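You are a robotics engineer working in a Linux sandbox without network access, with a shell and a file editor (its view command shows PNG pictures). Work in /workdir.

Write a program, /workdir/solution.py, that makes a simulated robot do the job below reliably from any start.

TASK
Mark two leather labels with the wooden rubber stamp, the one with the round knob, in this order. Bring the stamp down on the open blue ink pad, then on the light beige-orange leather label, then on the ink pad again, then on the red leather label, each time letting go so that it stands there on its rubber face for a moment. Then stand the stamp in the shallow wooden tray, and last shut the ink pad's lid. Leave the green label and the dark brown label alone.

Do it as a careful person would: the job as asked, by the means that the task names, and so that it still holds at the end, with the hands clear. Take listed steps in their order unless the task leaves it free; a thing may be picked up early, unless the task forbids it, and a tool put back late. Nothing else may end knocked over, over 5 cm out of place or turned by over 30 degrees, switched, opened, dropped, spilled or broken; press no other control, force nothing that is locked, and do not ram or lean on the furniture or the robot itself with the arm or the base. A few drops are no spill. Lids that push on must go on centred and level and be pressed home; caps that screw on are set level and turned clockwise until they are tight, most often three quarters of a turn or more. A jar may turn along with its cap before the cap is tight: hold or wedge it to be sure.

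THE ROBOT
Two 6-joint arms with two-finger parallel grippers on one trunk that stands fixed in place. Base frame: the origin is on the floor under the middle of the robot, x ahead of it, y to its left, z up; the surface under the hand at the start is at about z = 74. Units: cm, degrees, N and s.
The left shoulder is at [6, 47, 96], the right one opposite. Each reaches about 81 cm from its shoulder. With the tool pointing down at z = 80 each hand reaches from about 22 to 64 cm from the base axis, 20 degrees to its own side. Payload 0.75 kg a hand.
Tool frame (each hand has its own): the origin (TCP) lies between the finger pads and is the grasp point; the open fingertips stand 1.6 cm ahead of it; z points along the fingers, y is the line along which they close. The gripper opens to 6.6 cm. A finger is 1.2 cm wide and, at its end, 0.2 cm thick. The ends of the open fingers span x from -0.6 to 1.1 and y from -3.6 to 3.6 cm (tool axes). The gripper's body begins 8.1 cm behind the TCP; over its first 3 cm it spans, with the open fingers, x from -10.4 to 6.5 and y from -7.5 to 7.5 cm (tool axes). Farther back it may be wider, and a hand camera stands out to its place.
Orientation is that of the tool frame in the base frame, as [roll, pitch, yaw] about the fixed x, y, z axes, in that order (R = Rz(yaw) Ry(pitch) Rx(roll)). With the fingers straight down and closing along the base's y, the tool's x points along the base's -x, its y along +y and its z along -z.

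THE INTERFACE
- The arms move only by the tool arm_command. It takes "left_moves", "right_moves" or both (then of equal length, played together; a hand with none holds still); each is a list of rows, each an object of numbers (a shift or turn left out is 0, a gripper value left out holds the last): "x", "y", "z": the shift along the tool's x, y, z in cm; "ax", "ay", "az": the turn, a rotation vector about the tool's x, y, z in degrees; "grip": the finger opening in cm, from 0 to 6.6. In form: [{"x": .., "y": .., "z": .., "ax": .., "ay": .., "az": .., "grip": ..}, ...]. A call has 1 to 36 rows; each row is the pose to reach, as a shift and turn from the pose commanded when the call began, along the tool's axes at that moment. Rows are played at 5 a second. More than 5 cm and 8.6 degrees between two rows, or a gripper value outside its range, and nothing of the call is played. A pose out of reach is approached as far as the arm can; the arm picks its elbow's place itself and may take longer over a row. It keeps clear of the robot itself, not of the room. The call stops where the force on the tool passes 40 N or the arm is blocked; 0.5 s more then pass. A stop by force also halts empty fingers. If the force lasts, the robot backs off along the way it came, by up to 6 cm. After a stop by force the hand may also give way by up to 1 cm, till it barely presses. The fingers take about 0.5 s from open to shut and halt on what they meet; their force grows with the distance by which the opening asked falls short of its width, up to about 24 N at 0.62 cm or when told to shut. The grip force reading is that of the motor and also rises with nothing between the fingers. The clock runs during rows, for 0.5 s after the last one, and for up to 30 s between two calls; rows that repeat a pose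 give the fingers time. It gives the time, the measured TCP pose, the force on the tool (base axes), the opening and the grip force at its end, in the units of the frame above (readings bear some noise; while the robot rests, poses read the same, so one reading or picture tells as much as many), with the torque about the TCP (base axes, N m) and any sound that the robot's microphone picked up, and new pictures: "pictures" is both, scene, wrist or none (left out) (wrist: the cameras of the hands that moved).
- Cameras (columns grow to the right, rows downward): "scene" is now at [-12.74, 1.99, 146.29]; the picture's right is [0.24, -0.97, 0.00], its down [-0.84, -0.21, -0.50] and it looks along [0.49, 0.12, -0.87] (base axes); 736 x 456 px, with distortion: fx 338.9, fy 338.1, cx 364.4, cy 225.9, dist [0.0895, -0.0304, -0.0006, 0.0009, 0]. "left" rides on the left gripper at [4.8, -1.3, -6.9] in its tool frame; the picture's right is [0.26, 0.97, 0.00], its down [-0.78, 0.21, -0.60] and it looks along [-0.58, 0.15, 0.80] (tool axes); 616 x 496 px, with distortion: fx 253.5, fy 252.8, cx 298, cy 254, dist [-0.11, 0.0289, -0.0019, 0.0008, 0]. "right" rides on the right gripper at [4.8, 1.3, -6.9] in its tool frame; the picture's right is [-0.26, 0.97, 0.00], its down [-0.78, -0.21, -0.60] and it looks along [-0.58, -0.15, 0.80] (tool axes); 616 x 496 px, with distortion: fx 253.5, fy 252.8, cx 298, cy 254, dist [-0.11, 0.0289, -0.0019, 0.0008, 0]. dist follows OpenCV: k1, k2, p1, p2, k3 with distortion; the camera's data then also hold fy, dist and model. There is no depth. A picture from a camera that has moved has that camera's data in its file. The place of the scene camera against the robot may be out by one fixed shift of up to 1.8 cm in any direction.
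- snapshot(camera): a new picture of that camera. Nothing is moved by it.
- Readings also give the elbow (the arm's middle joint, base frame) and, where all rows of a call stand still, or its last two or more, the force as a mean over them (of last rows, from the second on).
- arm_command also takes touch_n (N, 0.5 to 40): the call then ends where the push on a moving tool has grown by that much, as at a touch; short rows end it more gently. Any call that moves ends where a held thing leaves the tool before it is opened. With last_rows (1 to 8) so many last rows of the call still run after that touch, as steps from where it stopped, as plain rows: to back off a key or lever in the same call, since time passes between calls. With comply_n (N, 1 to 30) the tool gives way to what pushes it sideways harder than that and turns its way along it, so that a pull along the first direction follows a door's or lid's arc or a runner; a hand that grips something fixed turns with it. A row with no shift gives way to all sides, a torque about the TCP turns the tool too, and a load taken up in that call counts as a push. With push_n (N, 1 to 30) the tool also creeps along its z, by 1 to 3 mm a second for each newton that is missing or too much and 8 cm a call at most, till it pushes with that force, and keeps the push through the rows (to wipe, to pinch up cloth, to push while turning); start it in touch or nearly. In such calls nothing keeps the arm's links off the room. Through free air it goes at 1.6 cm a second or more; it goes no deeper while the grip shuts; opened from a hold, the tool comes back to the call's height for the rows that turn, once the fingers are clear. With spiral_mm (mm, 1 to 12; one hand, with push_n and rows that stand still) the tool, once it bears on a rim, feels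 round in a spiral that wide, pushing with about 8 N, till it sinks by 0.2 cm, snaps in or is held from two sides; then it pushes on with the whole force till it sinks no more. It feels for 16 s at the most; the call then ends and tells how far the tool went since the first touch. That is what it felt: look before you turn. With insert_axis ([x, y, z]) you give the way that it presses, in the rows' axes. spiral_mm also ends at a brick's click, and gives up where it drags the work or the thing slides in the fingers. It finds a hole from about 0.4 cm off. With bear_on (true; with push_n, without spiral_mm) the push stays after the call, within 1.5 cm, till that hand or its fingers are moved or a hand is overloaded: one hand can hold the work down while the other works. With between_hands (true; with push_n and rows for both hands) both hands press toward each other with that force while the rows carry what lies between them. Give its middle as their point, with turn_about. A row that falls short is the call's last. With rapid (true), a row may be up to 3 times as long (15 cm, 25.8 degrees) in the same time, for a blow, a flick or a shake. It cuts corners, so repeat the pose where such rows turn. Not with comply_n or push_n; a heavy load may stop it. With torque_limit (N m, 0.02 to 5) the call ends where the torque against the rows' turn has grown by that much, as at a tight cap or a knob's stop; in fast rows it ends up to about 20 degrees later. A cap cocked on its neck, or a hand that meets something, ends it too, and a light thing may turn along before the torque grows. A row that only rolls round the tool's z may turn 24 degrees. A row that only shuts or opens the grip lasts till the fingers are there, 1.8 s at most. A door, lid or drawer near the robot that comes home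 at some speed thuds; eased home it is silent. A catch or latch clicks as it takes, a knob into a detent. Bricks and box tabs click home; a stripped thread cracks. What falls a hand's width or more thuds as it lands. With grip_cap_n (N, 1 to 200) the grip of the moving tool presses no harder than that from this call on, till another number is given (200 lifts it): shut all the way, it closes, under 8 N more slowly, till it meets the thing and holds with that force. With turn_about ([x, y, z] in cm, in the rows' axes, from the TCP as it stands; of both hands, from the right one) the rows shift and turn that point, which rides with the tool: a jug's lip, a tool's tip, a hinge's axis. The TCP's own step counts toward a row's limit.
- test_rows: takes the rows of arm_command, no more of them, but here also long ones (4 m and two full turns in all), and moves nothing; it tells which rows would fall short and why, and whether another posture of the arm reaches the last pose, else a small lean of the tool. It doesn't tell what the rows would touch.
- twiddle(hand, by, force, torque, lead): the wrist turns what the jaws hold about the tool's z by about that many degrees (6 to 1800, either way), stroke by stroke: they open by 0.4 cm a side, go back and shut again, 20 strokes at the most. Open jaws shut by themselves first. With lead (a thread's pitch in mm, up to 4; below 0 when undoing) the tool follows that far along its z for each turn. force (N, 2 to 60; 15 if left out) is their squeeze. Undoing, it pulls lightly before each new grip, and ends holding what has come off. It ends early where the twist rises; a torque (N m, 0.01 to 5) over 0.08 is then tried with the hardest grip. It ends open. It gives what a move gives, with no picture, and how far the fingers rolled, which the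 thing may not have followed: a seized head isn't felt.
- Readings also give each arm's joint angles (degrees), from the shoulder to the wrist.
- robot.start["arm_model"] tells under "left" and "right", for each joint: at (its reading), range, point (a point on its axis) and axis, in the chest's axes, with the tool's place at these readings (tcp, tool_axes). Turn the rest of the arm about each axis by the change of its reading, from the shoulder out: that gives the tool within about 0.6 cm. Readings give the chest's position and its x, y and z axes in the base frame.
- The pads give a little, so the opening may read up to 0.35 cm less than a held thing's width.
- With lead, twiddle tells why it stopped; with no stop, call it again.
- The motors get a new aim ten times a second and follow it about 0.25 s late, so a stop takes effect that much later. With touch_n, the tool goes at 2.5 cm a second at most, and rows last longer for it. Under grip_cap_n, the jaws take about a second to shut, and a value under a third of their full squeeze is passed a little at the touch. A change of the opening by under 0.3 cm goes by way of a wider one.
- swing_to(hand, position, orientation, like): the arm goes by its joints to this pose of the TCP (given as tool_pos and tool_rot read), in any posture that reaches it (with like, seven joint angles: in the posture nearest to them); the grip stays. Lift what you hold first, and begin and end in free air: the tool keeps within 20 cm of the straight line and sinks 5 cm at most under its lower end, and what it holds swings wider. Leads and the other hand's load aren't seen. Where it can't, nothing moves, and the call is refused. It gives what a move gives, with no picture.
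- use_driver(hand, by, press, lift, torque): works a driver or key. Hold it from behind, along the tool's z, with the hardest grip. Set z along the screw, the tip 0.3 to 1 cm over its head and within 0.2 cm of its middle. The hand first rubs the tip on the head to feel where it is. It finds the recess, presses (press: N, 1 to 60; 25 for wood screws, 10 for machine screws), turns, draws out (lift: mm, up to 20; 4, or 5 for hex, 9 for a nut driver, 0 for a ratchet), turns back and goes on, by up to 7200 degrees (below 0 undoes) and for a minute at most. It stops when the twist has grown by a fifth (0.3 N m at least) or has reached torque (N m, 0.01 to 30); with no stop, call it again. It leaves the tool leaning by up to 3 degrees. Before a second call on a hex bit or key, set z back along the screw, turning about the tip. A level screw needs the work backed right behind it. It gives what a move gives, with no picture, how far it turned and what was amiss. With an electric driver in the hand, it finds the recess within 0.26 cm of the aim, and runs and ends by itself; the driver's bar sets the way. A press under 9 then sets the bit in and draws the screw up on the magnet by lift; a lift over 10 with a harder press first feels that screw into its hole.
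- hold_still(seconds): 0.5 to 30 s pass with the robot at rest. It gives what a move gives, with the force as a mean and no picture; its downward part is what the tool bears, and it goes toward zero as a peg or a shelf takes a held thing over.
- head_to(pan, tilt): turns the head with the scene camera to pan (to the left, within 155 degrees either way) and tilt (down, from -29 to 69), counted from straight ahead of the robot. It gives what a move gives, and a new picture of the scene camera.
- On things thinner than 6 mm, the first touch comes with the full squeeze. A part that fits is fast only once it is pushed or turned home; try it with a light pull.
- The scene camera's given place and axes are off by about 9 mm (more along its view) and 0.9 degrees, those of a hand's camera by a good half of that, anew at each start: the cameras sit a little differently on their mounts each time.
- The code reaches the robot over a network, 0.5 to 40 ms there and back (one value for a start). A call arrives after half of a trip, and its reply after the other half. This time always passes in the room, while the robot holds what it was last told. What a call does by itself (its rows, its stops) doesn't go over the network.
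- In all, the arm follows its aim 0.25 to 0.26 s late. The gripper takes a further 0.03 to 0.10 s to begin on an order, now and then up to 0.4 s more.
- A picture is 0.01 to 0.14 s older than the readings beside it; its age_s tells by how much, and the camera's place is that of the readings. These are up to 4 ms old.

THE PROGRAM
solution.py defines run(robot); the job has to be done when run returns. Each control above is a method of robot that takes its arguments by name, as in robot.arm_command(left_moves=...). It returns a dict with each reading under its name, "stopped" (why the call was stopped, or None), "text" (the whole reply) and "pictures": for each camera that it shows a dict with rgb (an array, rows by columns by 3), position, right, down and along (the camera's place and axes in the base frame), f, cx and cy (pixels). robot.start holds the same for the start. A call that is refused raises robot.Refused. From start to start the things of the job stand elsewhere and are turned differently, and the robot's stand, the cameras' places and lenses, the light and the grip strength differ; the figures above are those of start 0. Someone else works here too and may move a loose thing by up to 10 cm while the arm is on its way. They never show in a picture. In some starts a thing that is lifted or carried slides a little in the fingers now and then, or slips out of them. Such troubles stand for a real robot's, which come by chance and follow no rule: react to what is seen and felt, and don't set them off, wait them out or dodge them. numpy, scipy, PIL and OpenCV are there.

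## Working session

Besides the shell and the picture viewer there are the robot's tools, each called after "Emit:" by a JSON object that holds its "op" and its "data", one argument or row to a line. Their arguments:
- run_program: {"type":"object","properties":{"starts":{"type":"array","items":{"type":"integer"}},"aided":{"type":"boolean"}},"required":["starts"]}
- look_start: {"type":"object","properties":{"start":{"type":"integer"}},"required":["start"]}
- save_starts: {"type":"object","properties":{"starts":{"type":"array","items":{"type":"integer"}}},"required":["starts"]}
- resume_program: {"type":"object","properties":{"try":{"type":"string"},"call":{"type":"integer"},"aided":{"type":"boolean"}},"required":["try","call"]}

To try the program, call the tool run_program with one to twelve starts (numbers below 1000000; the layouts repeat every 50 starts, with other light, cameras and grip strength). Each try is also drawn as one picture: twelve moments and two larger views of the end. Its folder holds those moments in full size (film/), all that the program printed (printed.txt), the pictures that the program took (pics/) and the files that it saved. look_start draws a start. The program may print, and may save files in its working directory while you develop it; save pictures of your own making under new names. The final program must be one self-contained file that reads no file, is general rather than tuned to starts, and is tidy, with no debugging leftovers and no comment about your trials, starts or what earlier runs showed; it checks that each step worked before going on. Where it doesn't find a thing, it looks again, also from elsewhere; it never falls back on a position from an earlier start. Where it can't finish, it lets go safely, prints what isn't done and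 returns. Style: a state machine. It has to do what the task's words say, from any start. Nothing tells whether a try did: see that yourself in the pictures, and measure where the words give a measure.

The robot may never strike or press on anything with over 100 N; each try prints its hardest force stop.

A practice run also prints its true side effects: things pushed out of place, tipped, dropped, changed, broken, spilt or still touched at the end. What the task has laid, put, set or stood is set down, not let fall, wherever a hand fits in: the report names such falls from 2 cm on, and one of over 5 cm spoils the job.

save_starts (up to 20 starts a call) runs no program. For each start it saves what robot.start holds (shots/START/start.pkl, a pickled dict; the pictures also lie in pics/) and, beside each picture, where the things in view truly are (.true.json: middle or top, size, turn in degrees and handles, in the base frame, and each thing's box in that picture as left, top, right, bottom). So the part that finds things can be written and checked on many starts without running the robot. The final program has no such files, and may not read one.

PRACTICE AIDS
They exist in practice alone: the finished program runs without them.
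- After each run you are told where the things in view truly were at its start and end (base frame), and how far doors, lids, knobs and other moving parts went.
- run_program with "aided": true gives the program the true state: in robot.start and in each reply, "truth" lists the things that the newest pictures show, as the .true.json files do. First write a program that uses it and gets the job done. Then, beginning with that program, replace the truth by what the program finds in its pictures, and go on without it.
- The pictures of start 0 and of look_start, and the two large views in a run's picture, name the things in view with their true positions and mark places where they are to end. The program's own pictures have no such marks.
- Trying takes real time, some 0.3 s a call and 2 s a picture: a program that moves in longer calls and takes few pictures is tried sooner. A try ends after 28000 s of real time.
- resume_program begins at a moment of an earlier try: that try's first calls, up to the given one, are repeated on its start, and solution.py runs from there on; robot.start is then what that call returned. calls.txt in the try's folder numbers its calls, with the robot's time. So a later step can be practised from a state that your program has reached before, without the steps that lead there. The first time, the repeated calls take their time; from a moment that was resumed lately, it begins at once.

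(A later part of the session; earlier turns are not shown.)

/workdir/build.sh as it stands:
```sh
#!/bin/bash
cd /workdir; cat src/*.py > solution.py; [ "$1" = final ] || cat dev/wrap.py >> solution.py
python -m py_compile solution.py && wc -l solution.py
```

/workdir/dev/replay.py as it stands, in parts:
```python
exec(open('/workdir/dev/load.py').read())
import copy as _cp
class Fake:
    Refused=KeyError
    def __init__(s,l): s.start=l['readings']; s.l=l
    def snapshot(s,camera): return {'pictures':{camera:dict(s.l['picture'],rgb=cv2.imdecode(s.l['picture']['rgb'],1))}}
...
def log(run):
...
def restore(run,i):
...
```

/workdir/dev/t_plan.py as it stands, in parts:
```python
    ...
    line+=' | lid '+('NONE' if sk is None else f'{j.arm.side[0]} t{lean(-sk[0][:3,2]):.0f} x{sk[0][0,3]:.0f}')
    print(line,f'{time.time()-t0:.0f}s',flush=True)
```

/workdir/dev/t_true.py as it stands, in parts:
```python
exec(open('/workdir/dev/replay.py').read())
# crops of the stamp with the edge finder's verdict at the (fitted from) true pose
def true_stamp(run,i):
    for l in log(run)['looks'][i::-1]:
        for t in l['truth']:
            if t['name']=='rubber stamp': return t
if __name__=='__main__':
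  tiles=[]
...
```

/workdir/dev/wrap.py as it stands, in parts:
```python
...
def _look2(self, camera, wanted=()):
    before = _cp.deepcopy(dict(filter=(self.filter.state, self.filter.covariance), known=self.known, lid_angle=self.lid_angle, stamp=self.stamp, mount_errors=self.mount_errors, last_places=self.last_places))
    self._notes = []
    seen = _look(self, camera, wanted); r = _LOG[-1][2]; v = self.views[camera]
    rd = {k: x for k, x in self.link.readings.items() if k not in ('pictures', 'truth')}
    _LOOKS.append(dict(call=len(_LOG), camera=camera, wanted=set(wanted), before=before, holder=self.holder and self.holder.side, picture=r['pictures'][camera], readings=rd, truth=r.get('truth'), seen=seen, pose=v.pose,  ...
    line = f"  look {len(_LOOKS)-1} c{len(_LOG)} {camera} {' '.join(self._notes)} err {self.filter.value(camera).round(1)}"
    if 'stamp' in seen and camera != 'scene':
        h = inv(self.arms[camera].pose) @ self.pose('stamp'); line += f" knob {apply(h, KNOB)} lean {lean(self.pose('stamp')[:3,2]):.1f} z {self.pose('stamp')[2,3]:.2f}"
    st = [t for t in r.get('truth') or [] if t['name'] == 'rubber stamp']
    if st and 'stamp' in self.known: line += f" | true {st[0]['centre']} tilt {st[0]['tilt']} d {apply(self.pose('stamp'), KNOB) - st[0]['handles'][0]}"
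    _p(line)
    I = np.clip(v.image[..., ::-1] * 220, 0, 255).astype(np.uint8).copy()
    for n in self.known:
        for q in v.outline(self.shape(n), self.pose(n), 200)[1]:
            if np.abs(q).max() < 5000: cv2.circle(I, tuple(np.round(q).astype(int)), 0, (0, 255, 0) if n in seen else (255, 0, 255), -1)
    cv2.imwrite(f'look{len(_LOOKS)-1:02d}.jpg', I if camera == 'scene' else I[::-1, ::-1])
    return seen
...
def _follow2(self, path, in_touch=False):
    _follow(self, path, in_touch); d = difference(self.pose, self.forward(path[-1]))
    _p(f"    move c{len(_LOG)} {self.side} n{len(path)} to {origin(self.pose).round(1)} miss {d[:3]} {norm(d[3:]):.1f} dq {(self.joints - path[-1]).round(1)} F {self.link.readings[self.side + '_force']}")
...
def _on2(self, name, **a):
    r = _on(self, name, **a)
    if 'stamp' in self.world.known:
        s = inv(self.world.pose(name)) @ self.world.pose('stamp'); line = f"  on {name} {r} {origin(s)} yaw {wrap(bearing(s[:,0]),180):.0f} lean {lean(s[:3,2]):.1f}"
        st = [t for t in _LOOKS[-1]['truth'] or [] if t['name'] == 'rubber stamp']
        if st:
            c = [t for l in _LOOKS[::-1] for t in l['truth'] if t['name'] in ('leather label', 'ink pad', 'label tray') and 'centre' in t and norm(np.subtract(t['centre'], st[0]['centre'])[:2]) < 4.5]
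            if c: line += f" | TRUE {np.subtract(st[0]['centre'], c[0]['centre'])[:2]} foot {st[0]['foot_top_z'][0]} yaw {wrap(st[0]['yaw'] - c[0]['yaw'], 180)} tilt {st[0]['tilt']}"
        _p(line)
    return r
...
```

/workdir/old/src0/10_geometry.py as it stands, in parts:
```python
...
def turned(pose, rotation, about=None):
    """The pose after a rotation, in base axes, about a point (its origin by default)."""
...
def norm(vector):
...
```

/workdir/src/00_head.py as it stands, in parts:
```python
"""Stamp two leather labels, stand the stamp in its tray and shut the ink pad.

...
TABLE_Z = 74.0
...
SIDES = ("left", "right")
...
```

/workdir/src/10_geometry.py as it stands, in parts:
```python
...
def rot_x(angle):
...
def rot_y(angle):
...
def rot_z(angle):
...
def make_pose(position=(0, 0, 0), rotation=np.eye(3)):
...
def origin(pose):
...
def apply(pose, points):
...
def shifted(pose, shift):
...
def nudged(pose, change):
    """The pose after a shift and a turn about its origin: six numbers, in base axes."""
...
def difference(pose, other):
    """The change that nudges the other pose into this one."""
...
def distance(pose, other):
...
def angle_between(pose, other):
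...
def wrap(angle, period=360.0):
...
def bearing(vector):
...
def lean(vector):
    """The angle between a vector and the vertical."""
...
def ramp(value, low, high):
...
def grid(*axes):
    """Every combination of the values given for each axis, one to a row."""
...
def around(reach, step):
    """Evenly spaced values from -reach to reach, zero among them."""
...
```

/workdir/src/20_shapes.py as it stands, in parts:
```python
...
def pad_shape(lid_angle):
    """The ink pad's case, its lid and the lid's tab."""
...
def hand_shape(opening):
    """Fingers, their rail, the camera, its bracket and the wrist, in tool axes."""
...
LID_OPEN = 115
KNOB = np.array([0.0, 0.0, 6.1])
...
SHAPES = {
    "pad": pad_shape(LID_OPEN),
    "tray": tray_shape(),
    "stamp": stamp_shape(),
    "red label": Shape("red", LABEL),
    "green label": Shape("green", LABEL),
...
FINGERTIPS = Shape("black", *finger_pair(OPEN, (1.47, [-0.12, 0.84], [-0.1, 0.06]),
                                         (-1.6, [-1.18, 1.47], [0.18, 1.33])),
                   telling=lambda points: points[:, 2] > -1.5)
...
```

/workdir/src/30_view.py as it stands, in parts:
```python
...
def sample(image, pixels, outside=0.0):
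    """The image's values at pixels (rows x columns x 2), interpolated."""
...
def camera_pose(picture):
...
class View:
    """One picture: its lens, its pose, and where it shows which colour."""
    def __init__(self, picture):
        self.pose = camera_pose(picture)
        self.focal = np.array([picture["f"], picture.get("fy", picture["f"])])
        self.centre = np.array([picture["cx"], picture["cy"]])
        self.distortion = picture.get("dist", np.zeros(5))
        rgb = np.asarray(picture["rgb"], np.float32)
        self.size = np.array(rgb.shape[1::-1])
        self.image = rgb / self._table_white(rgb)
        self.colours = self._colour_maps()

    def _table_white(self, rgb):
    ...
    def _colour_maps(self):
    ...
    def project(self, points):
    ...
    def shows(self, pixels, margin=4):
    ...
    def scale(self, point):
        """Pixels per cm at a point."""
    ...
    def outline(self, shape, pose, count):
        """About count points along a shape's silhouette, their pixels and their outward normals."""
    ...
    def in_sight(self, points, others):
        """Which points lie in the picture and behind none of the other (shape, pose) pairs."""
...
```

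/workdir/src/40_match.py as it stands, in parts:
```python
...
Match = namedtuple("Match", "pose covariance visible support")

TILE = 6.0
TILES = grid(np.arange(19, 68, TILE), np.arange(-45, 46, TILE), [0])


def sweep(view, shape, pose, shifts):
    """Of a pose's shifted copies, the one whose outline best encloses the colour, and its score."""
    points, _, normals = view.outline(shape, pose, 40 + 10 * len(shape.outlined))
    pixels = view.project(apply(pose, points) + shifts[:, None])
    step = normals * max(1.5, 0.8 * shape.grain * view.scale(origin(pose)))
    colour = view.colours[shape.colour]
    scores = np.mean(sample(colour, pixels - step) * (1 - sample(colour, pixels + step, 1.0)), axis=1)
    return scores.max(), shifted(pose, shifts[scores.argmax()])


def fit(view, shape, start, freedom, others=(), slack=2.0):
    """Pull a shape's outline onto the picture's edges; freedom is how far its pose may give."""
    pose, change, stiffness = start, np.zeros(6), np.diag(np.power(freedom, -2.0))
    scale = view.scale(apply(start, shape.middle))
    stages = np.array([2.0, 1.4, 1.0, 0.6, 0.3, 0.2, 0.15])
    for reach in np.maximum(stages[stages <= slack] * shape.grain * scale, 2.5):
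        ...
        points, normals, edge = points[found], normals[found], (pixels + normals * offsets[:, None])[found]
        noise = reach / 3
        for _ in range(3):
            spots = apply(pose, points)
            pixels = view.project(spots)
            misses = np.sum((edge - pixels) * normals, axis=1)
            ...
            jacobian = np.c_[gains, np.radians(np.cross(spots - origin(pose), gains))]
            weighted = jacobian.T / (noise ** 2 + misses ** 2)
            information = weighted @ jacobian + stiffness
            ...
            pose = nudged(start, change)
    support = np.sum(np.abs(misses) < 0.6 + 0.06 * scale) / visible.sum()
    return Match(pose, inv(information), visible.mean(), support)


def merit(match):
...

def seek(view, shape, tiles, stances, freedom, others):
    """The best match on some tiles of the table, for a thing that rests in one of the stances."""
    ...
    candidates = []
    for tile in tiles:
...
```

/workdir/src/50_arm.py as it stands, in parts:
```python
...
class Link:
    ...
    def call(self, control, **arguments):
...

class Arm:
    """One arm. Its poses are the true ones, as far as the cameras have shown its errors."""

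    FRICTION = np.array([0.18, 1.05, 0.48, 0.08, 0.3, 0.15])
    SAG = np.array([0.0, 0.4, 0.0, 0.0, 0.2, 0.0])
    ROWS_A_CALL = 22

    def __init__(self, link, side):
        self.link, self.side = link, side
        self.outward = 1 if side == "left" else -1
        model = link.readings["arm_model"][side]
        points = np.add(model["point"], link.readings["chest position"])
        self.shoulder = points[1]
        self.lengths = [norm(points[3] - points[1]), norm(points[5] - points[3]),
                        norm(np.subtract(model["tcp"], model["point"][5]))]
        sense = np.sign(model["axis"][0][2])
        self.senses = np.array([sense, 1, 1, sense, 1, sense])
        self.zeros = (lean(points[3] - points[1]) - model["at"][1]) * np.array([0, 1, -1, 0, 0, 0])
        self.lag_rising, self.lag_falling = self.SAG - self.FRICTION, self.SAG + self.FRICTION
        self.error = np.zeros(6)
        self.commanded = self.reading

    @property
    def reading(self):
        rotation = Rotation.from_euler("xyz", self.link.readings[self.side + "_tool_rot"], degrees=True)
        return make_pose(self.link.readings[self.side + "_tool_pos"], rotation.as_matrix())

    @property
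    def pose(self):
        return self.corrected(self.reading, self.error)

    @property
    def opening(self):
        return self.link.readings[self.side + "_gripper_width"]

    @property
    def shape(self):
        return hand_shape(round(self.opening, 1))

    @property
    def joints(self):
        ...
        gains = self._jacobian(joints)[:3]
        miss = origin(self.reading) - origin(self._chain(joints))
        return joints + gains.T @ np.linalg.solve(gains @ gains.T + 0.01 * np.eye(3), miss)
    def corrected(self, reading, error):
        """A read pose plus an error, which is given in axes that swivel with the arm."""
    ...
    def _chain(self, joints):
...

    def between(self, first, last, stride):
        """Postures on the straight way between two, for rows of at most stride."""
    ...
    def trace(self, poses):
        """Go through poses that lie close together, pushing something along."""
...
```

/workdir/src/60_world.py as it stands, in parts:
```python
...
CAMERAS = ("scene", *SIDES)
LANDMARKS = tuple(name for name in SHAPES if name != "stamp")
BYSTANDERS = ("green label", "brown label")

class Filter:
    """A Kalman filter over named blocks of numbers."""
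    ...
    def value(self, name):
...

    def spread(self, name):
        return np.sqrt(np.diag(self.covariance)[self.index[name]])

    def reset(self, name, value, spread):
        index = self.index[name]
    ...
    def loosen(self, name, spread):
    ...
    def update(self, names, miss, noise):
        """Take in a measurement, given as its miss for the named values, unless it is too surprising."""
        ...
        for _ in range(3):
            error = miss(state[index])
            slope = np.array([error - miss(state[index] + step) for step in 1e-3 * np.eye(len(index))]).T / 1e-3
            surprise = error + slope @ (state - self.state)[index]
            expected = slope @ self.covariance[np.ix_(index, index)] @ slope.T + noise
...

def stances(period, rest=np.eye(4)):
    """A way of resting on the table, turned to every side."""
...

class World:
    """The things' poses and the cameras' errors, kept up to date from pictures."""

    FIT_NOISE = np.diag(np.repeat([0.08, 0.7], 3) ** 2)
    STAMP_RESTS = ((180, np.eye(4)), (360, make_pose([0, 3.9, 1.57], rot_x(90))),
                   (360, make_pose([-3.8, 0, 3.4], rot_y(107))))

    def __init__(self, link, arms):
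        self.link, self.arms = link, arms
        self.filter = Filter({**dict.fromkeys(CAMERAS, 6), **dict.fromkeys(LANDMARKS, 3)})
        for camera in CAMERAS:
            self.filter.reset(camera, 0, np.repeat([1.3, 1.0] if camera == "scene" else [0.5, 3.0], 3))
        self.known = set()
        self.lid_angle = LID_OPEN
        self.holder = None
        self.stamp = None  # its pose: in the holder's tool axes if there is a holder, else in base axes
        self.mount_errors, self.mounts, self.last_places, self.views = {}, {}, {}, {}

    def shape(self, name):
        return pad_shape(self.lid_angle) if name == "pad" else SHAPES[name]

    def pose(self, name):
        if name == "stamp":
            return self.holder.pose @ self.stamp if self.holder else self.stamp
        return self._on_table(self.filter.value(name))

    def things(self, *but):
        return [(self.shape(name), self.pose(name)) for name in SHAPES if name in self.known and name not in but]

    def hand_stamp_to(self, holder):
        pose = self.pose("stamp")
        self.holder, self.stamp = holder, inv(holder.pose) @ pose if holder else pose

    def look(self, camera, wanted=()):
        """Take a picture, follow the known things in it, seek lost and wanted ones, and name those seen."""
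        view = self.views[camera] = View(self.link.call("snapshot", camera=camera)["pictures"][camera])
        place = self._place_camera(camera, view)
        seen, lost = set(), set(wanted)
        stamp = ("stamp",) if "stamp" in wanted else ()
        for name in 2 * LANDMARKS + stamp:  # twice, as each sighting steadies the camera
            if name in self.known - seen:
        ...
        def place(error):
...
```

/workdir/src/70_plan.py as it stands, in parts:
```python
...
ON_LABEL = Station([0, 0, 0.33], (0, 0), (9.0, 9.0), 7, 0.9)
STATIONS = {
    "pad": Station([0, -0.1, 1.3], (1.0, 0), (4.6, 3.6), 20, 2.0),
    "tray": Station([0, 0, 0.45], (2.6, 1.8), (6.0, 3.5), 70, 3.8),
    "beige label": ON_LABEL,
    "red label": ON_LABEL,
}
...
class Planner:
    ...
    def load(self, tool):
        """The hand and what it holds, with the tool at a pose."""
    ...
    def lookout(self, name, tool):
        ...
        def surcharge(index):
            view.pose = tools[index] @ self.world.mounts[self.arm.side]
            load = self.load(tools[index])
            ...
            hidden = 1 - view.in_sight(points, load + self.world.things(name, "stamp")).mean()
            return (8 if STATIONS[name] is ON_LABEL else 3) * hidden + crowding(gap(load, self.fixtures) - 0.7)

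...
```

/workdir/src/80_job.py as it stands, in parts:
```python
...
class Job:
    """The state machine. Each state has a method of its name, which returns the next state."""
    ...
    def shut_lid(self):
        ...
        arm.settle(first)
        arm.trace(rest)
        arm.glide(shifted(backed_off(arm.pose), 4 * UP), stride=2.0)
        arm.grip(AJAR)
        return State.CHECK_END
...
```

View /workdir/view/a.png

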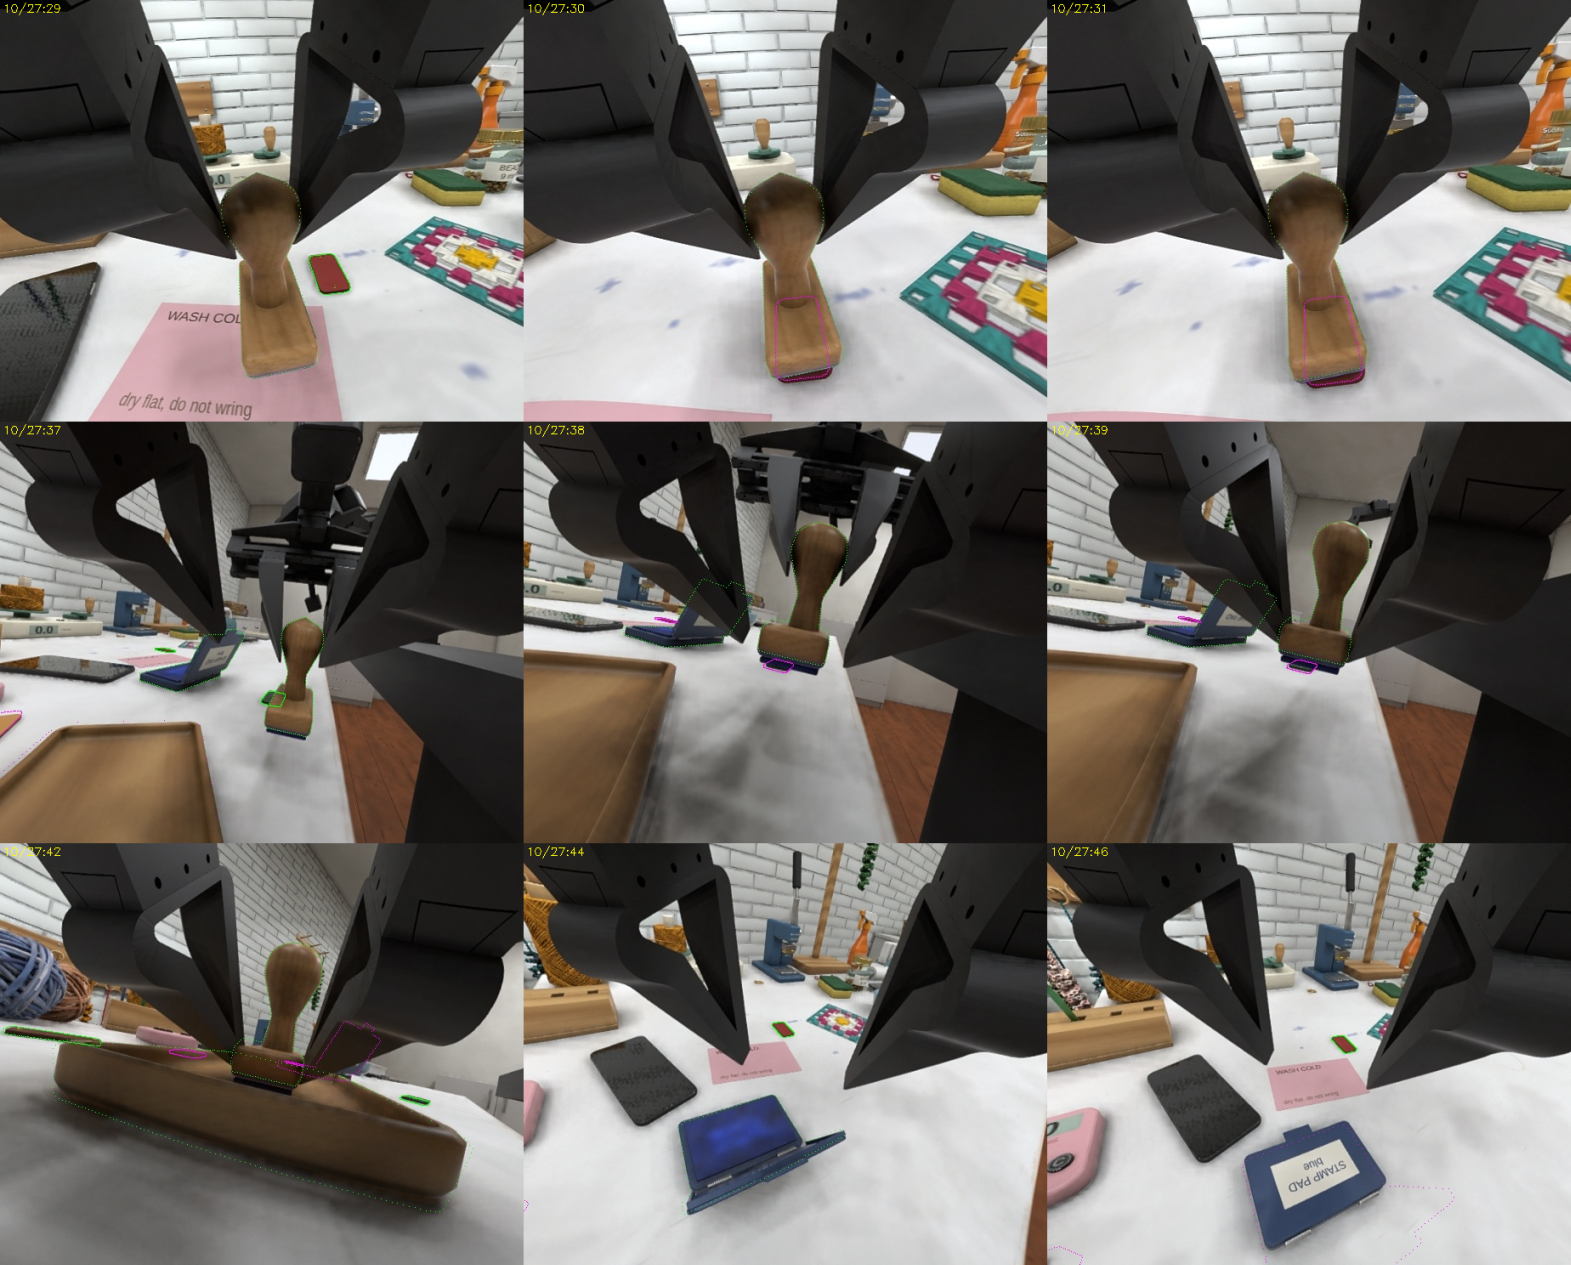

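```bash
cd /workdir && export OMP_NUM_THREADS=1 OPENBLAS_NUM_THREADS=1 && cat > dev/sightings.py <<'E'
exec(open('/workdir/dev/replay.py').read())
# per hand look: joints, reading, mount and sightings (thing in camera axes, covariance), with true poses
def true_poses(run):
    L=log(run)['looks']; out={}
    for l in L:
        for n,p in l['poses'].items():
            if n=='stamp': continue
            for t in l['truth']:
                if t['name']=={'pad':'ink pad','tray':'label tray'}.get(n,'leather label') and 'centre' in t and norm(np.subtract(t['centre'][:2],origin(p)[:2]))<2:
                    yaw=bearing(p[:,0])+wrap(t['yaw']-bearing(p[:,0]),180); out.setdefault(n,make_pose([*t['centre'][:2],TABLE_Z],rot_z(yaw)))
    return out
_acc=World._accept
def acc(self,camera,place,name,m):
    v=self.views[camera]; R=np.kron(np.eye(2),v.pose[:3,:3])
    self.sights.append((name,inv(v.pose)@m.pose,R.T@m.covariance@R,m.visible,m.support)); _acc(self,camera,place,name,m)
World._accept=acc
for run in sys.argv[1:]:
    out=[]
    for i,l in enumerate(log(run)['looks']):
        j,w,l=restore(run,i); w.sights=[]; c=l['camera']; w.look(c,{'stamp'}&l['seen']); a=j.arms.get(c)
        st=[t for t in l['truth'] if t['name']=='rubber stamp']
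        out.append(dict(i=i,camera=c,joints=a and a.joints,reading=a.reading if a else camera_pose(l['picture']),mount=w.mounts[c],sights=w.sights,stamp=st[0] if st else None,holder=l['holder'],force=l['readings'].get(c+'_force')))
    pickle.dump(dict(looks=out,true=true_poses(run),readings=l['readings']),open('dev/sg_'+run.replace('/','_')+'.pkl','wb'))
E
(python dev/sightings.py 8/13 9/1 9/3 9/4 & python dev/sightings.py 10/27 10/33 10/0; wait)
cat > dev/errmodel.py <<'E'
exec(open('/workdir/dev/load.py').read())
from scipy.optimize import least_squares
for f in sorted(glob.glob('dev/sg_*.pkl')):
    D=pickle.load(open(f,'rb')); j=Job(type('R',(),dict(start=D['readings'])))
    for side in SIDES:
        a=j.arms[side]; L=[l for l in D['looks'] if l['camera']==side]
        Q=np.array([l['joints'] for l in L]); RD=np.array([l['reading'] for l in L]); M=L[-1]['mount']
        idx,loc,tru=[],[],[]
        for k,l in enumerate(L):
            for n,p,c,v,s in l['sights']:
                if n=='stamp':
                    if l['stamp'] and s>.85 and norm(origin(p))<22: idx+=[k]*2; loc+=[apply(p,KNOB),apply(p,[0,0,3.9])]; tru+=[l['stamp']['handles'][0],l['stamp']['centre']]
                elif n in D['true'] and v>.8 and s>.9: idx.append(k); loc.append(origin(p)); tru.append(origin(D['true'][n]))
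        loc=np.array(loc); tru=np.array(tru); d=norm(loc,axis=1,keepdims=True); u=loc/d
        models={'swivel':(lambda x:np.array([a.corrected(r,x) for r in RD]),[.5]*3+[3]*3),
                'joint':(lambda x:a._chain(Q+x),[.5,.5,.5,3,3,3]),
                'tool':(lambda x:RD@nudged(np.eye(4),x),[.5]*3+[3]*3),
                'base':(lambda x:nudged(RD,x),[.5]*3+[3]*3),
                'jo+to':(lambda x:a._chain(Q+x[:6])@nudged(np.eye(4),x[6:]),[1,1,1,3,3,3]+[.3]*3+[1.5]*3)}
        line=f'{f[7:-4]:6} {side[0]} n{len(L):2}'
        for name,(fn,pr) in models.items():
            def res(x,raw=False):
                e=(inv(fn(x)@M)[idx]@np.c_[tru,np.ones(len(tru))][...,None])[:,:3,0]-loc; al=(e*u).sum(1,keepdims=True)
                r=np.c_[(e-al*u)/np.hypot(.07,.003*d),al/np.hypot(.1,.0008*d*d)].ravel()
                return r if raw else np.r_[r,x/np.array(pr)]
            s=least_squares(res,np.zeros(len(pr)),loss='soft_l1',f_scale=2); line+=f' | {name} {np.sqrt(np.mean(np.minimum(res(s.x,True)**2,100))):.2f}'
            if name in('joint','jo+to'): line+=f' {s.x.round(1)}'
        print(line.replace('  ',' '),flush=True)
E
python dev/errmodel.py
```

```text
10_0  l n61 | swivel 2.21 | joint 1.07 [-0.3 -0.8 1.4 -0.2 -2. -1.8] | tool 2.33 | base 2.16 | jo+to 0.74 [-0.4 -0.2 0.9 0. -2. -1.6 0.1 0. -0.4 0.5 0.2 -0.4]
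10_0  r n19 | swivel 0.76 | joint 1.23 [ 0.1 -0.8 1.1 0.4 -0.9 0.2] | tool 0.64 | base 0.76 | jo+to 0.43 [-0.1 -0.2 -0.  0.3 0.2 0.2 0.1 0.1 -0.2 -0.3 -0.9 0. ]
10_27 l n33 | swivel 3.85 | joint 1.14 [ 1.3 -0.8 0.9 -4.7 -0.8 2.3] | tool 4.58 | base 3.71 | jo+to 0.89 [ 1.4 -0.6 0.5 -4.5 -0.6 1.8 0.2 -0.1 -0.2 0.2 -0.6 0.4]
10_27 r n24 | swivel 3.19 | joint 0.96 [-1.4 -0.2 -0.3 3.4 1.7 -0.3] | tool 4.16 | base 3.22 | jo+to 0.69 [-1.4 -0.1 -0.7 3.4 2.1 -0.3 0.2 0.  0.  0.2 -0.4 -0.1]
10_33 l n36 | swivel 0.69 | joint 0.61 [ 0.1 -0.2 0.3 -0.1 0.1 0.6] | tool 0.44 | base 0.75 | jo+to 0.35 [ 0.1 -0.  0.1 -0.1 0.  0.5 0.1 -0.1 -0.2 -0.3 0.1 0.1]
10_33 r n23 | swivel 1.14 | joint 0.94 [ 0.4 -0.1 0.1 -0.8 0.2 -1.6] | tool 1.16 | base 1.21 | jo+to 0.43 [ 0.3 0.2 -0.2 -0.9 0.1 -1.3 0.1 0.1 -0.3 -0.5 0.1 -0.3]
8_13  l n31 | swivel 1.46 | joint 1.20 [ 0.2 -0.5 0.9 -1.3 -1. -3. ] | tool 2.10 | base 1.44 | jo+to 0.51 [ 0.3 -0.4 0.5 -1.2 -1. -2.2 0.4 -0.1 -0.1 -0.1 -0. -0.5]
8_13  r n23 | swivel 1.65 | joint 1.06 [ 0.9 0.1 -0.1 -3.4 0.5 0.6] | tool 2.81 | base 1.66 | jo+to 0.56 [ 1.1 0. -0.1 -3.3 0.1 0.5 0.1 -0.2 0.  0.3 0.8 0.1]
9_1  l n17 | swivel 0.73 | joint 0.56 [-0.4 -0.9 1.3 -0.2 -2.1 -1.9] | tool 1.51 | base 0.67 | jo+to 0.48 [-0.8 -0.6 1.  0.3 -2.1 -2.  0.1 0.2 -0.1 0.5 0.1 -0.5]
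9_1  r n23 | swivel 1.28 | joint 1.06 [-0.5 -0.2 0.2 0.1 1.  0. ] | tool 1.24 | base 1.35 | jo+to 0.54 [-0.3 -0. -0.1 -0.1 0.9 0.  0.3 -0.2 -0.1 -0.3 -0.2 0. ]
9_3  l n38 | swivel 1.76 | joint 1.09 [-0.5 -0.7 1.1 0.5 -1.7 -2.3] | tool 2.07 | base 1.82 | jo+to 0.64 [-0.5 -0.3 0.7 0.4 -1.7 -1.8 0.1 -0. -0.2 -0.6 -0.3 -0.4]Traceback (most recent call last):
  File "/workdir/dev/errmodel.py", line 14, in <module>
    loc=np.array(loc); tru=np.array(tru); d=norm(loc,axis=1,keepdims=True); u=loc/d
                                            ~~~~^^^^^^^^^^^^^^^^^^^^^^^^^^
    return sqrt(add.reduce(s, axis=axis, keepdims=keepdims))
                ~~~~~~~~~~^^^^^^^^^^^^^^^^^^^^^^^^^^^^^^^^^
numpy.exceptions.AxisError: axis 1 is out of bounds for array of dimension 1
```

```bash
cd /workdir && export OMP_NUM_THREADS=1 OPENBLAS_NUM_THREADS=1 && python - <<'E'
from dev.ed import *
cut('50','class Arm:','    def between(','''class Arm:
    """One arm. Its joint angles are the true ones, as far as the cameras have shown their offsets."""

    FRICTION = np.array([0.18, 1.05, 0.48, 0.08, 0.3, 0.15])
    SAG = np.array([0.0, 0.4, 0.0, 0.0, 0.2, 0.0])
    ROWS_A_CALL = 22

    def __init__(self, link, side):
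        self.link, self.side = link, side
        self.outward = 1 if side == "left" else -1
        model = link.readings["arm_model"][side]
        points = np.add(model["point"], link.readings["chest position"])
        self.shoulder = points[1]
        self.lengths = [norm(points[3] - points[1]), norm(points[5] - points[3]),
                        norm(np.subtract(model["tcp"], model["point"][5]))]
        sense = np.sign(model["axis"][0][2])
        self.senses = np.array([sense, 1, 1, sense, 1, sense])
        self.zeros = (lean(points[3] - points[1]) - model["at"][1]) * np.array([0, 1, -1, 0, 0, 0])
        self.lag_rising, self.lag_falling = self.SAG - self.FRICTION, self.SAG + self.FRICTION
        self.offsets = np.zeros(6)
        self.commanded = self.reading

    @property
    def reading(self):
        rotation = Rotation.from_euler("xyz", self.link.readings[self.side + "_tool_rot"], degrees=True)
        return make_pose(self.link.readings[self.side + "_tool_pos"], rotation.as_matrix())

    @property
    def joints(self):
        """The joint angles, made finer by the reading of the tool's position."""
        joints = np.delete(self.link.readings[self.side + "_joint angles"], 2) * self.senses + self.zeros
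        gains = self._jacobian(joints)[:3]
        miss = origin(self.reading) - origin(self.forward(joints))
        return joints + gains.T @ np.linalg.solve(gains @ gains.T + 0.01 * np.eye(3), miss) + self.offsets

    @property
    def pose(self):
        return self.forward(self.joints)

    @property
    def opening(self):
        return self.link.readings[self.side + "_gripper_width"]

    @property
    def shape(self):
        return hand_shape(round(self.opening, 1))

    def forward(self, joints):
        swivel, rise, bend, roll, pitch, spin = np.moveaxis(joints, -1, 0)
        upper = rot_z(swivel) @ rot_y(rise)
        fore = upper @ rot_y(bend)
        tool = fore @ rot_z(roll) @ rot_y(pitch) @ rot_z(spin)
        reach = sum(link[..., 2] * length for link, length in zip((upper, fore, tool), self.lengths))
        return make_pose(self.shoulder + reach, tool)

    def _jacobian(self, joints):
        return difference(self.forward(joints + 0.01 * np.eye(6)), self.forward(joints)).T / 0.01

    def solve(self, poses):
        """Joint angles for tool poses; where one is too far, those of the stretched arm."""
        upper, fore, hand = self.lengths
        wrist = origin(poses) - hand * poses[..., :3, 2] - self.shoulder
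        span = np.clip(norm(wrist, axis=-1), 5, upper + fore - 0.01)
        bend = np.degrees(np.arccos((span ** 2 - upper ** 2 - fore ** 2) / (2 * upper * fore)))
        rise = lean(wrist) - np.degrees(np.arccos((span ** 2 + upper ** 2 - fore ** 2) / (2 * upper * span)))
        rest = rot_y(-rise - bend) @ rot_z(-bearing(wrist)) @ poses[..., :3, :3]
        roll = wrap(bearing(rest[..., 2]), 180)
        rest = rot_z(-roll) @ rest
        pitch = bearing(rest[..., [2, 0], 2])
        spin = bearing((rot_y(-pitch) @ rest)[..., 0])
        return np.stack([bearing(wrist), rise, bend, roll, pitch, spin], axis=-1)

    def solve_near(self, pose, joints):
        """Joint angles for a pose, found from nearby ones without rolling the forearm far."""
        weights = np.repeat([0.05, 1.0], 3) ** -2.0
        damping = np.array([100, 100, 100, 12, 100, 100]) ** -2.0
        first = joints
        for _ in range(12):
            excess = (np.arange(6) == 3) * (joints - np.clip(joints, -80, 80))
            jacobian = self._jacobian(joints)
            pull = jacobian.T @ (weights * difference(pose, self.forward(joints))) - damping * (joints - first)
            step = np.linalg.solve(jacobian.T * weights @ jacobian + np.diag(damping + 3 * (excess != 0)),
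                                   pull - 3 * excess)
            joints = joints + step / max(1, np.abs(step).max() / 15)
            joints[2] = max(joints[2], 8)
        return joints

''')
s=open('src/50_arm.py').read().replace('self._chain(','self.forward('); open('src/50_arm.py','w').write(s)
sub('50','''        return self.forward(joints - (self.lag_rising * (1 + ways) + self.lag_falling * (1 - ways)) / 2)
''','''        lag = (self.lag_rising * (1 + ways) + self.lag_falling * (1 - ways)) / 2
        return self.forward(joints - self.offsets - lag)
''')

cut('40','def sweep','def fit','''def sweep(view, shape, pose, shifts):
    """Of a pose's shifted copies, the one whose outline best encloses the colour, and its score."""
    points, _, normals = view.outline(shape, pose, 40 + 10 * len(shape.outlined))
    pixels = view.project(apply(pose, points) + shifts[:, None])
    step = normals * max(1.5, 0.8 * shape.grain * view.scale(origin(pose)))
    colour = view.colours[shape.colour]
    sameness = sample(colour, pixels + step, 1.0)
    if not shape.flat:
        contrast = np.ptp([sample(view.shading, pixels + k * step) for k in (-0.7, 0, 0.7)], axis=0)
        sameness *= 1 - 0.8 * ramp(contrast, 0.08, 0.25) * view.shows(pixels)
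    scores = np.mean(sample(colour, pixels - step) * (1 - sameness), axis=1)
    return scores.max(), shifted(pose, shifts[scores.argmax()])


''')
sub('40','jacobian.T / (noise ** 2 + misses ** 2)','jacobian.T / (noise ** 2 + misses ** 2) / 9  # neighbouring points err alike')
sub('30','''        self.colours = self._colour_maps()
''','''        self.shading = np.log(cv2.GaussianBlur(self.image.mean(axis=2), (0, 0), 0.7) + 0.05)
        self.colours = self._colour_maps()
''')
cut('60','    def spread(self','    def reset','''    def spread(self, name, function):
        """How uncertain a function of the named values is."""
        index = self.index[name]
        gains = slopes(function, self.state[index])
        return np.sqrt(np.diag(gains @ self.covariance[np.ix_(index, index)] @ gains.T))

''')
sub('60','''            error = miss(state[index])
            slope = np.array([error - miss(state[index] + step) for step in 1e-3 * np.eye(len(index))]).T / 1e-3
            surprise = error + slope''','''            slope = -slopes(miss, state[index])
            surprise = miss(state[index]) + slope''')
sub('60','''class Filter:''','''def slopes(function, values):
    return (np.array([function(values + step) for step in 1e-3 * np.eye(len(values))]) - function(values)).T / 1e-3


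class Filter:''')
cut('60','def stances',None,'''class World:
    """The things' poses and the cameras' errors, kept up to date from pictures.

    A camera's errors are the shift and turn of its mount and, on a hand, the offsets of the arm's joints.
    """

    SCENE_ERRORS = np.array([1.3, 1.3, 1.3, 1.0, 1.0, 1.0])
    HAND_ERRORS = np.array([0.45, 0.45, 0.45, 0.5, 0.5, 0.5, 0.9, 0.7, 0.9, 2.8, 2.0, 2.2])
    STAMP_LYING = make_pose([0, 3.9, 1.57], rot_x(90)), make_pose([-3.8, 0, 3.4], rot_y(107))

    def __init__(self, link, arms):
        self.link, self.arms = link, arms
        self.filter = Filter({"scene": 6, **dict.fromkeys(SIDES, 12), **dict.fromkeys(LANDMARKS, 3)})
        for camera in CAMERAS:
            self.filter.reset(camera, 0, self.HAND_ERRORS if camera in SIDES else self.SCENE_ERRORS)
        self.known = set()
        self.lid_angle = LID_OPEN
        self.holder = None
        self.stamp = None  # its pose: in the holder's tool axes if there is a holder, else in base axes
        self.views, self.placings = {}, {}

    def shape(self, name):
        return pad_shape(self.lid_angle) if name == "pad" else SHAPES[name]

    def pose(self, name):
        if name == "stamp":
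            return self.holder.pose @ self.stamp if self.holder else self.stamp
        return self._on_table(self.filter.value(name))

    def things(self, *but):
        return [(self.shape(name), self.pose(name)) for name in SHAPES if name in self.known and name not in but]

    def hand_stamp_to(self, holder):
        pose = self.pose("stamp")
        self.holder, self.stamp = holder, inv(holder.pose) @ pose if holder else pose

    def look(self, camera, wanted=()):
        """Take a picture, follow the known things in it, seek lost and wanted ones, and name those seen."""
        self._take_picture(camera)
        seen, lost = set(), set(wanted)
        for name in (*LANDMARKS, *LANDMARKS, *lost & {"stamp"}):  # twice, as each sighting steadies the camera
            if name in self.known - seen:
                match = self._track(camera, name, self.shape(name))
                if match.visible > 0.3 and match.support > 0.65:
                    self._accept(camera, name, match)
                    seen.add(name)
                elif match.visible > 0.7 and name not in BYSTANDERS:
                    lost.add(name)
        for name in SHAPES:
            if name in lost - seen:
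                match = self._seek(camera, name)
                if match.visible > 0.6 and merit(match) > 0.78:
                    self.known.discard(name)
                    self._accept(camera, name, match)
                    seen.add(name)
        return seen

    def measure_lid(self, camera):
        """Find the lid's angle in a new picture, and tell whether that worked."""
        self.look(camera)
        merits = {angle: merit(self._track(camera, "pad", pad_shape(angle)))
                  for angle in (0, 7, 15, *range(25, LID_OPEN + 1, 10))}
        best = max(merits, key=lambda angle: merits[angle] + 0.04 * (angle == self.lid_angle))
        if merits[best] > 0.75:
            self.lid_angle = best
        return merits[best] > 0.75

    @staticmethod
    def _on_table(place):
        return make_pose([place[0], place[1], TABLE_Z], rot_z(place[2]))

    def _ground(self, point):
        """The place under a point on which the stamp would rest."""
        for name, half_size in (("pad", [5.5, 3.6]), ("tray", [7.0, 4.5])):
            if name in self.known and np.all(np.abs(apply(inv(self.pose(name)), point)[:2]) < half_size):
                return np.r_[point[:2], TABLE_Z + STATIONS[name].seat[2]]
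        return np.r_[point[:2], TABLE_Z + 0.15]

    def _take_picture(self, camera):
        """Keep a new view, and how its true pose depends on the camera's errors."""
        view = View(self.link.call("snapshot", camera=camera)["pictures"][camera])
        arm, given = self.arms.get(camera), view.pose
        if arm:
            joints = arm.joints - arm.offsets
            view.mount = inv(arm.forward(joints)) @ given
            self.placings[camera] = lambda errors: arm.forward(joints + errors[6:]) @ nudged(view.mount, errors[:6])
        else:
            self.placings[camera] = lambda errors: nudged(given, errors)
        view.pose = self.placings[camera](self.filter.value(camera))
        before, self.views[camera] = self.views.get(camera), view
        if arm and before:
            travel = min(3 + distance(view.pose, before.pose) + 0.3 * angle_between(view.pose, before.pose), 40)
            self.filter.loosen(camera, travel * np.repeat([0, 0, 0.003, 0.008], 3))
        elif arm:
            self._sight_fingertips(camera)

    def _sight_fingertips(self, camera):
        """The open fingers show how far a hand's camera sits from its given place."""
        view = self.views[camera]
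        shifts = grid(around(1.0, 0.1), around(1.0, 0.1), [0]) @ view.pose[:3, :3].T
        _, start = sweep(view, FINGERTIPS, view.pose @ inv(view.mount), shifts)
        match = fit(view, FINGERTIPS, start, np.repeat([0.8, 0.2], 3))
        if match.visible > 0.6 and match.support > 0.7:
            def miss(errors):
                return origin(match.pose - view.pose @ inv(nudged(view.mount, errors[:6])))

            self.filter.update([camera], miss, match.covariance[:3, :3])

    def _freedom(self, camera, height, tilt, turn):
        """How far a fit may give, where the thing itself is that unsure."""
        placing, pose = self.placings[camera], self.views[camera].pose
        spread = self.filter.spread(camera, lambda errors: difference(placing(errors), pose))
        return np.hypot(1.5 * spread, [2.0, 2.0, height, tilt, tilt, turn])

    def _track(self, camera, name, shape):
        """Match a thing close to where it is believed to be."""
        view, pose, others = self.views[camera], self.pose(name), self.things(name)
        points = view.outline(shape, pose, 60)[0]
        if not len(points) or view.in_sight(apply(pose, points), others).mean() < 0.3:
            return Match(pose, None, 0.0, 0.0)
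        firm, loose = self._freedom(camera, 0.3, 0.7, 8.0), self._freedom(camera, 1.0, 6.0, 8.0)
        across = around(min(1.5 + np.radians(norm(firm[3:5])) * distance(pose, view.pose), 7.0), 0.7 * shape.grain)
        shifts = grid(across, across, [0]) @ view.pose[:3, :3].T

        def attempts(start, freedom):
            swept = sweep(view, shape, start, shifts)[1]
            return [fit(view, shape, first, freedom, others, slack)
                    for first, slack in ((start, 0.6), (start, 2.0), (swept, 1.4))]

        if name != "stamp":
            return max(attempts(pose, firm), key=merit)
        if self.holder or lean(pose[:3, 2]) > 30:
            return max(attempts(pose, loose), key=merit)
        upright = max(attempts(make_pose(self._ground(origin(pose)), rot_z(bearing(pose[:, 0]))), firm), key=merit)
        if upright.support > 0.8 or camera == "scene":
            return upright
        return max(upright, *attempts(pose, loose), key=merit)

    def _seek(self, camera, name):
        """Match a thing anywhere it may have got to."""
        view, shape, others = self.views[camera], self.shape(name), self.things(name)
        firm, loose = self._freedom(camera, 0.3, 0.7, 15), self._freedom(camera, 1.0, 8.0, 15)
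        tiles = TILES
        if name in self.known:
            tiles = TILES[norm((TILES - origin(self.pose(name)))[:, :2], axis=1) < 16]
        if name != "stamp":
            return seek(view, shape, tiles, turned(np.eye(4), 360 if name == "pad" else 180), firm, others)
        if self.holder:
            tool = self.holder.pose
            shifts = grid(around(2.0, 0.3), [0], around(2.0, 0.3)) @ tool[:3, :3].T
            swings = tool @ make_pose(rotation=rot_y(around(60, 10))) @ self.stamp
            swept = sorted((sweep(view, shape, pose, shifts) for pose in swings), key=lambda pair: -pair[0])
            return max((fit(view, shape, pose, loose, others) for _, pose in swept[:4]), key=merit)
        tiles = [self._ground(tile) for tile in tiles]
        upright = seek(view, shape, tiles, turned(np.eye(4), 180), firm, others)
        if merit(upright) > 0.9:
            return upright
        return max(upright, *(seek(view, shape, tiles, turned(lying, 360), firm if camera == "scene" else loose, others)
                              for lying in self.STAMP_LYING), key=merit)

    def _accept(self, camera, name, match):
        view, placing = self.views[camera], self.placings[camera]
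        if name == "stamp":
            self.stamp = inv(self.holder.pose) @ match.pose if self.holder else match.pose
        else:
            def miss(values):
                return difference(match.pose, view.pose @ inv(placing(values[3:])) @ self._on_table(values[:3]))

            sighting = (name, camera), miss, match.covariance
            if name not in self.known or not self.filter.update(*sighting):
                self.filter.reset(name, [*origin(match.pose)[:2], bearing(match.pose[:, 0])], [5, 5, 20])
                self.filter.update(*sighting)
            view.pose = placing(self.filter.value(camera))
            for arm in self.arms.values():
                arm.offsets = self.filter.value(arm.side)[6:]
        self.known.add(name)


''')
sub('40','np.arange(-45, 46, TILE), [0])','np.arange(-45, 46, TILE), [TABLE_Z])')
sub('40','''    return Match(pose, inv(information), visible.mean(), support)
''','''    depth = 0.012 * (origin(pose) - origin(view.pose))
    return Match(pose, inv(information) + np.outer(depth, depth) + SHAPE_NOISE, visible.mean(), support)
''')
sub('40','''TILE = 6.0
''','''SHAPE_NOISE = np.diag(np.repeat([0.06, 0.6], 3) ** 2)
TILE = 6.0
''')
sub('40','''def seek(''','''def turned(stance, period):
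    """A way of resting on the table, turned to every side."""
    return make_pose(rotation=rot_z(np.arange(0, period, 15))) @ stance


def seek(''')
sub('70','self.world.mounts[self.arm.side]','view.mount')
sub('70','(8 if STATIONS[name] is ON_LABEL else 3) * hidden + crowding','8 * ramp(hidden, 0 if STATIONS[name] is ON_LABEL else 0.35, 1) + crowding')
sub('80','''        arm.trace(rest)
''','''        arm.trace(rest)
        world.lid_angle = 0
''')
sub('dev/wrap.py',', mount_errors=self.mount_errors, last_places=self.last_places','')
sub('dev/wrap.py','self.filter.value(camera).round(1)','self.filter.value(camera)[-6:].round(1)')
E
cat > dev/rerun.py <<'E'
exec(open('/workdir/dev/replay.py').read())
# runs the present World over all the looks of a logged run; prints errors against the truth
def true_poses(run):
    L=log(run)['looks']; out={}
    for l in L:
        for n,p in l['poses'].items():
            if n=='stamp': continue
            for t in l['truth'] or []:
                if t['name']=={'pad':'ink pad','tray':'label tray'}.get(n,'leather label') and 'centre' in t and norm(np.subtract(t['centre'][:2],origin(p)[:2]))<2:
                    yaw=bearing(p[:,0])+wrap(t['yaw']-bearing(p[:,0]),180); out.setdefault(n,make_pose([*t['centre'][:2],TABLE_Z],rot_z(yaw)))
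    return out
_upd=Filter.update
def upd(self,names,*a):
    r=_upd(self,names,*a)
    if not r: self.rejected=getattr(self,'rejected',[])+[names[0][:3]]
    return r
Filter.update=upd
def rerun(run,upto=None):
    L=log(run)['looks']; f=Fake(L[0]); j=Job(f); w=j.world
    for i,l in enumerate(L[:upto]):
        h=j.arms.get(l['holder'])
        if h is not w.holder and w.stamp is not None: w.hand_stamp_to(h)
        f.l=l; j.link.readings=l['readings']; w.notes=''; w.last={}; w.filter.rejected=[]; w.lid_angle=min(l['before']['lid_angle'],L[min(i+1,len(L)-1)]['before']['lid_angle'])
        seen=w.look(l['camera'],l['wanted']|({'stamp'}&l['seen']))
        yield i,l,j,w,seen
if __name__=='__main__':
  V='-v' in sys.argv
  for run in [a for a in sys.argv[1:] if '/' in a]:
    T=true_poses(run); E=[]; O=[]; t0=time.time(); miss=[]; rej=[]; tl=[]
    for i,l,j,w,seen in rerun(run):
        st=[t for t in l['truth'] or [] if t['name']=='rubber stamp']; line=f"{i} {l['camera']} {w.notes} {w.filter.rejected or ''}"
        miss+=[f'{i}{n[:2]}' for n in l['wanted']-seen if n not in BYSTANDERS]; rej+=[f'{i}{n}' for n in w.filter.rejected]
        if st and 'stamp' in seen:
            near=min((n for n in STATIONS if n in T and n in w.known),key=lambda n:distance(T[n],w.pose('stamp')))
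            d=apply(w.pose('stamp'),[0,0,3.9])-st[0]['centre']-(origin(w.pose(near))-origin(T[near])); line+=f" d {d} lean {lean(w.pose('stamp')[:3,2]):.1f}/{st[0]['tilt']}"
            if l['camera']!='scene' and distance(T[near],w.pose('stamp'))<3 and 'stamp' in l['seen']:
                E.append(d); tl.append(lean(w.pose('stamp')[:3,2])-st[0]['tilt']); O.append(apply(l['poses']['stamp'],[0,0,3.9])-st[0]['centre']-(origin(l['poses'][near])-origin(T[near])))
        if V: print(line,flush=True)
    print(run,'rms',np.sqrt(np.mean(np.square(E),0)),'max',np.abs(E).max(0),'logged',np.sqrt(np.mean(np.square(O),0)),'tilt %.1f'%np.abs(tl).max(),'unseen',*miss,'rejected',*rej,f'{time.time()-t0:.0f}s',flush=True)
E
(python dev/rerun.py 9/1 9/3 8/13 9/7 > /tmp/w1 2>&1 & python dev/rerun.py 10/27 10/33 10/0 > /tmp/w2 2>&1; wait); cat /tmp/w1 /tmp/w2
```

```text
Traceback (most recent call last):
  File "/workdir/dev/rerun.py", line 30, in <module>
    for i,l,j,w,seen in rerun(run):
                        ~~~~~^^^^^
  File "/workdir/dev/rerun.py", line 24, in rerun
    seen=w.look(l['camera'],l['wanted']|({'stamp'}&l['seen']))
  File "/workdir/src/60_world.py", line 108, in look
    match = self._seek(camera, name)
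  File "<string>", line 18, in g
  File "/workdir/src/60_world.py", line 204, in _seek
    return seek(view, shape, tiles, turned(np.eye(4), 360 if name == "pad" else 180), firm, others)
  File "/workdir/src/40_match.py", line 78, in seek
    matches = [fit(view, shape, pose, freedom, others) for score, pose in candidates[:10] if score > 0.25]
               ~~~^^^^^^^^^^^^^^^^^^^^^^^^^^^^^^^^^^^^
  File "/workdir/src/40_match.py", line 56, in fit
    return Match(pose, inv(information) + np.outer(depth, depth) + SHAPE_NOISE, visible.mean(), support)
                       ~~~~~~~~~~~~~~~~~^~~~~~~~~~~~~~~~~~~~~~~~
ValueError: operands could not be broadcast together with shapes (6,6) (3,3) 
Traceback (most recent call last):
  File "/workdir/dev/rerun.py", line 30, in <module>
    for i,l,j,w,seen in rerun(run):
                        ~~~~~^^^^^
  File "/workdir/dev/rerun.py", line 24, in rerun
    seen=w.look(l['camera'],l['wanted']|({'stamp'}&l['seen']))
  File "/workdir/src/60_world.py", line 108, in look
    match = self._seek(camera, name)
  File "<string>", line 18, in g
  File "/workdir/src/60_world.py", line 204, in _seek
    return seek(view, shape, tiles, turned(np.eye(4), 360 if name == "pad" else 180), firm, others)
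  File "/workdir/src/40_match.py", line 78, in seek
    matches = [fit(view, shape, pose, freedom, others) for score, pose in candidates[:10] if score > 0.25]
               ~~~^^^^^^^^^^^^^^^^^^^^^^^^^^^^^^^^^^^^
  File "/workdir/src/40_match.py", line 56, in fit
    return Match(pose, inv(information) + np.outer(depth, depth) + SHAPE_NOISE, visible.mean(), support)
                       ~~~~~~~~~~~~~~~~~^~~~~~~~~~~~~~~~~~~~~~~~
ValueError: operands could not be broadcast together with shapes (6,6) (3,3) 
```

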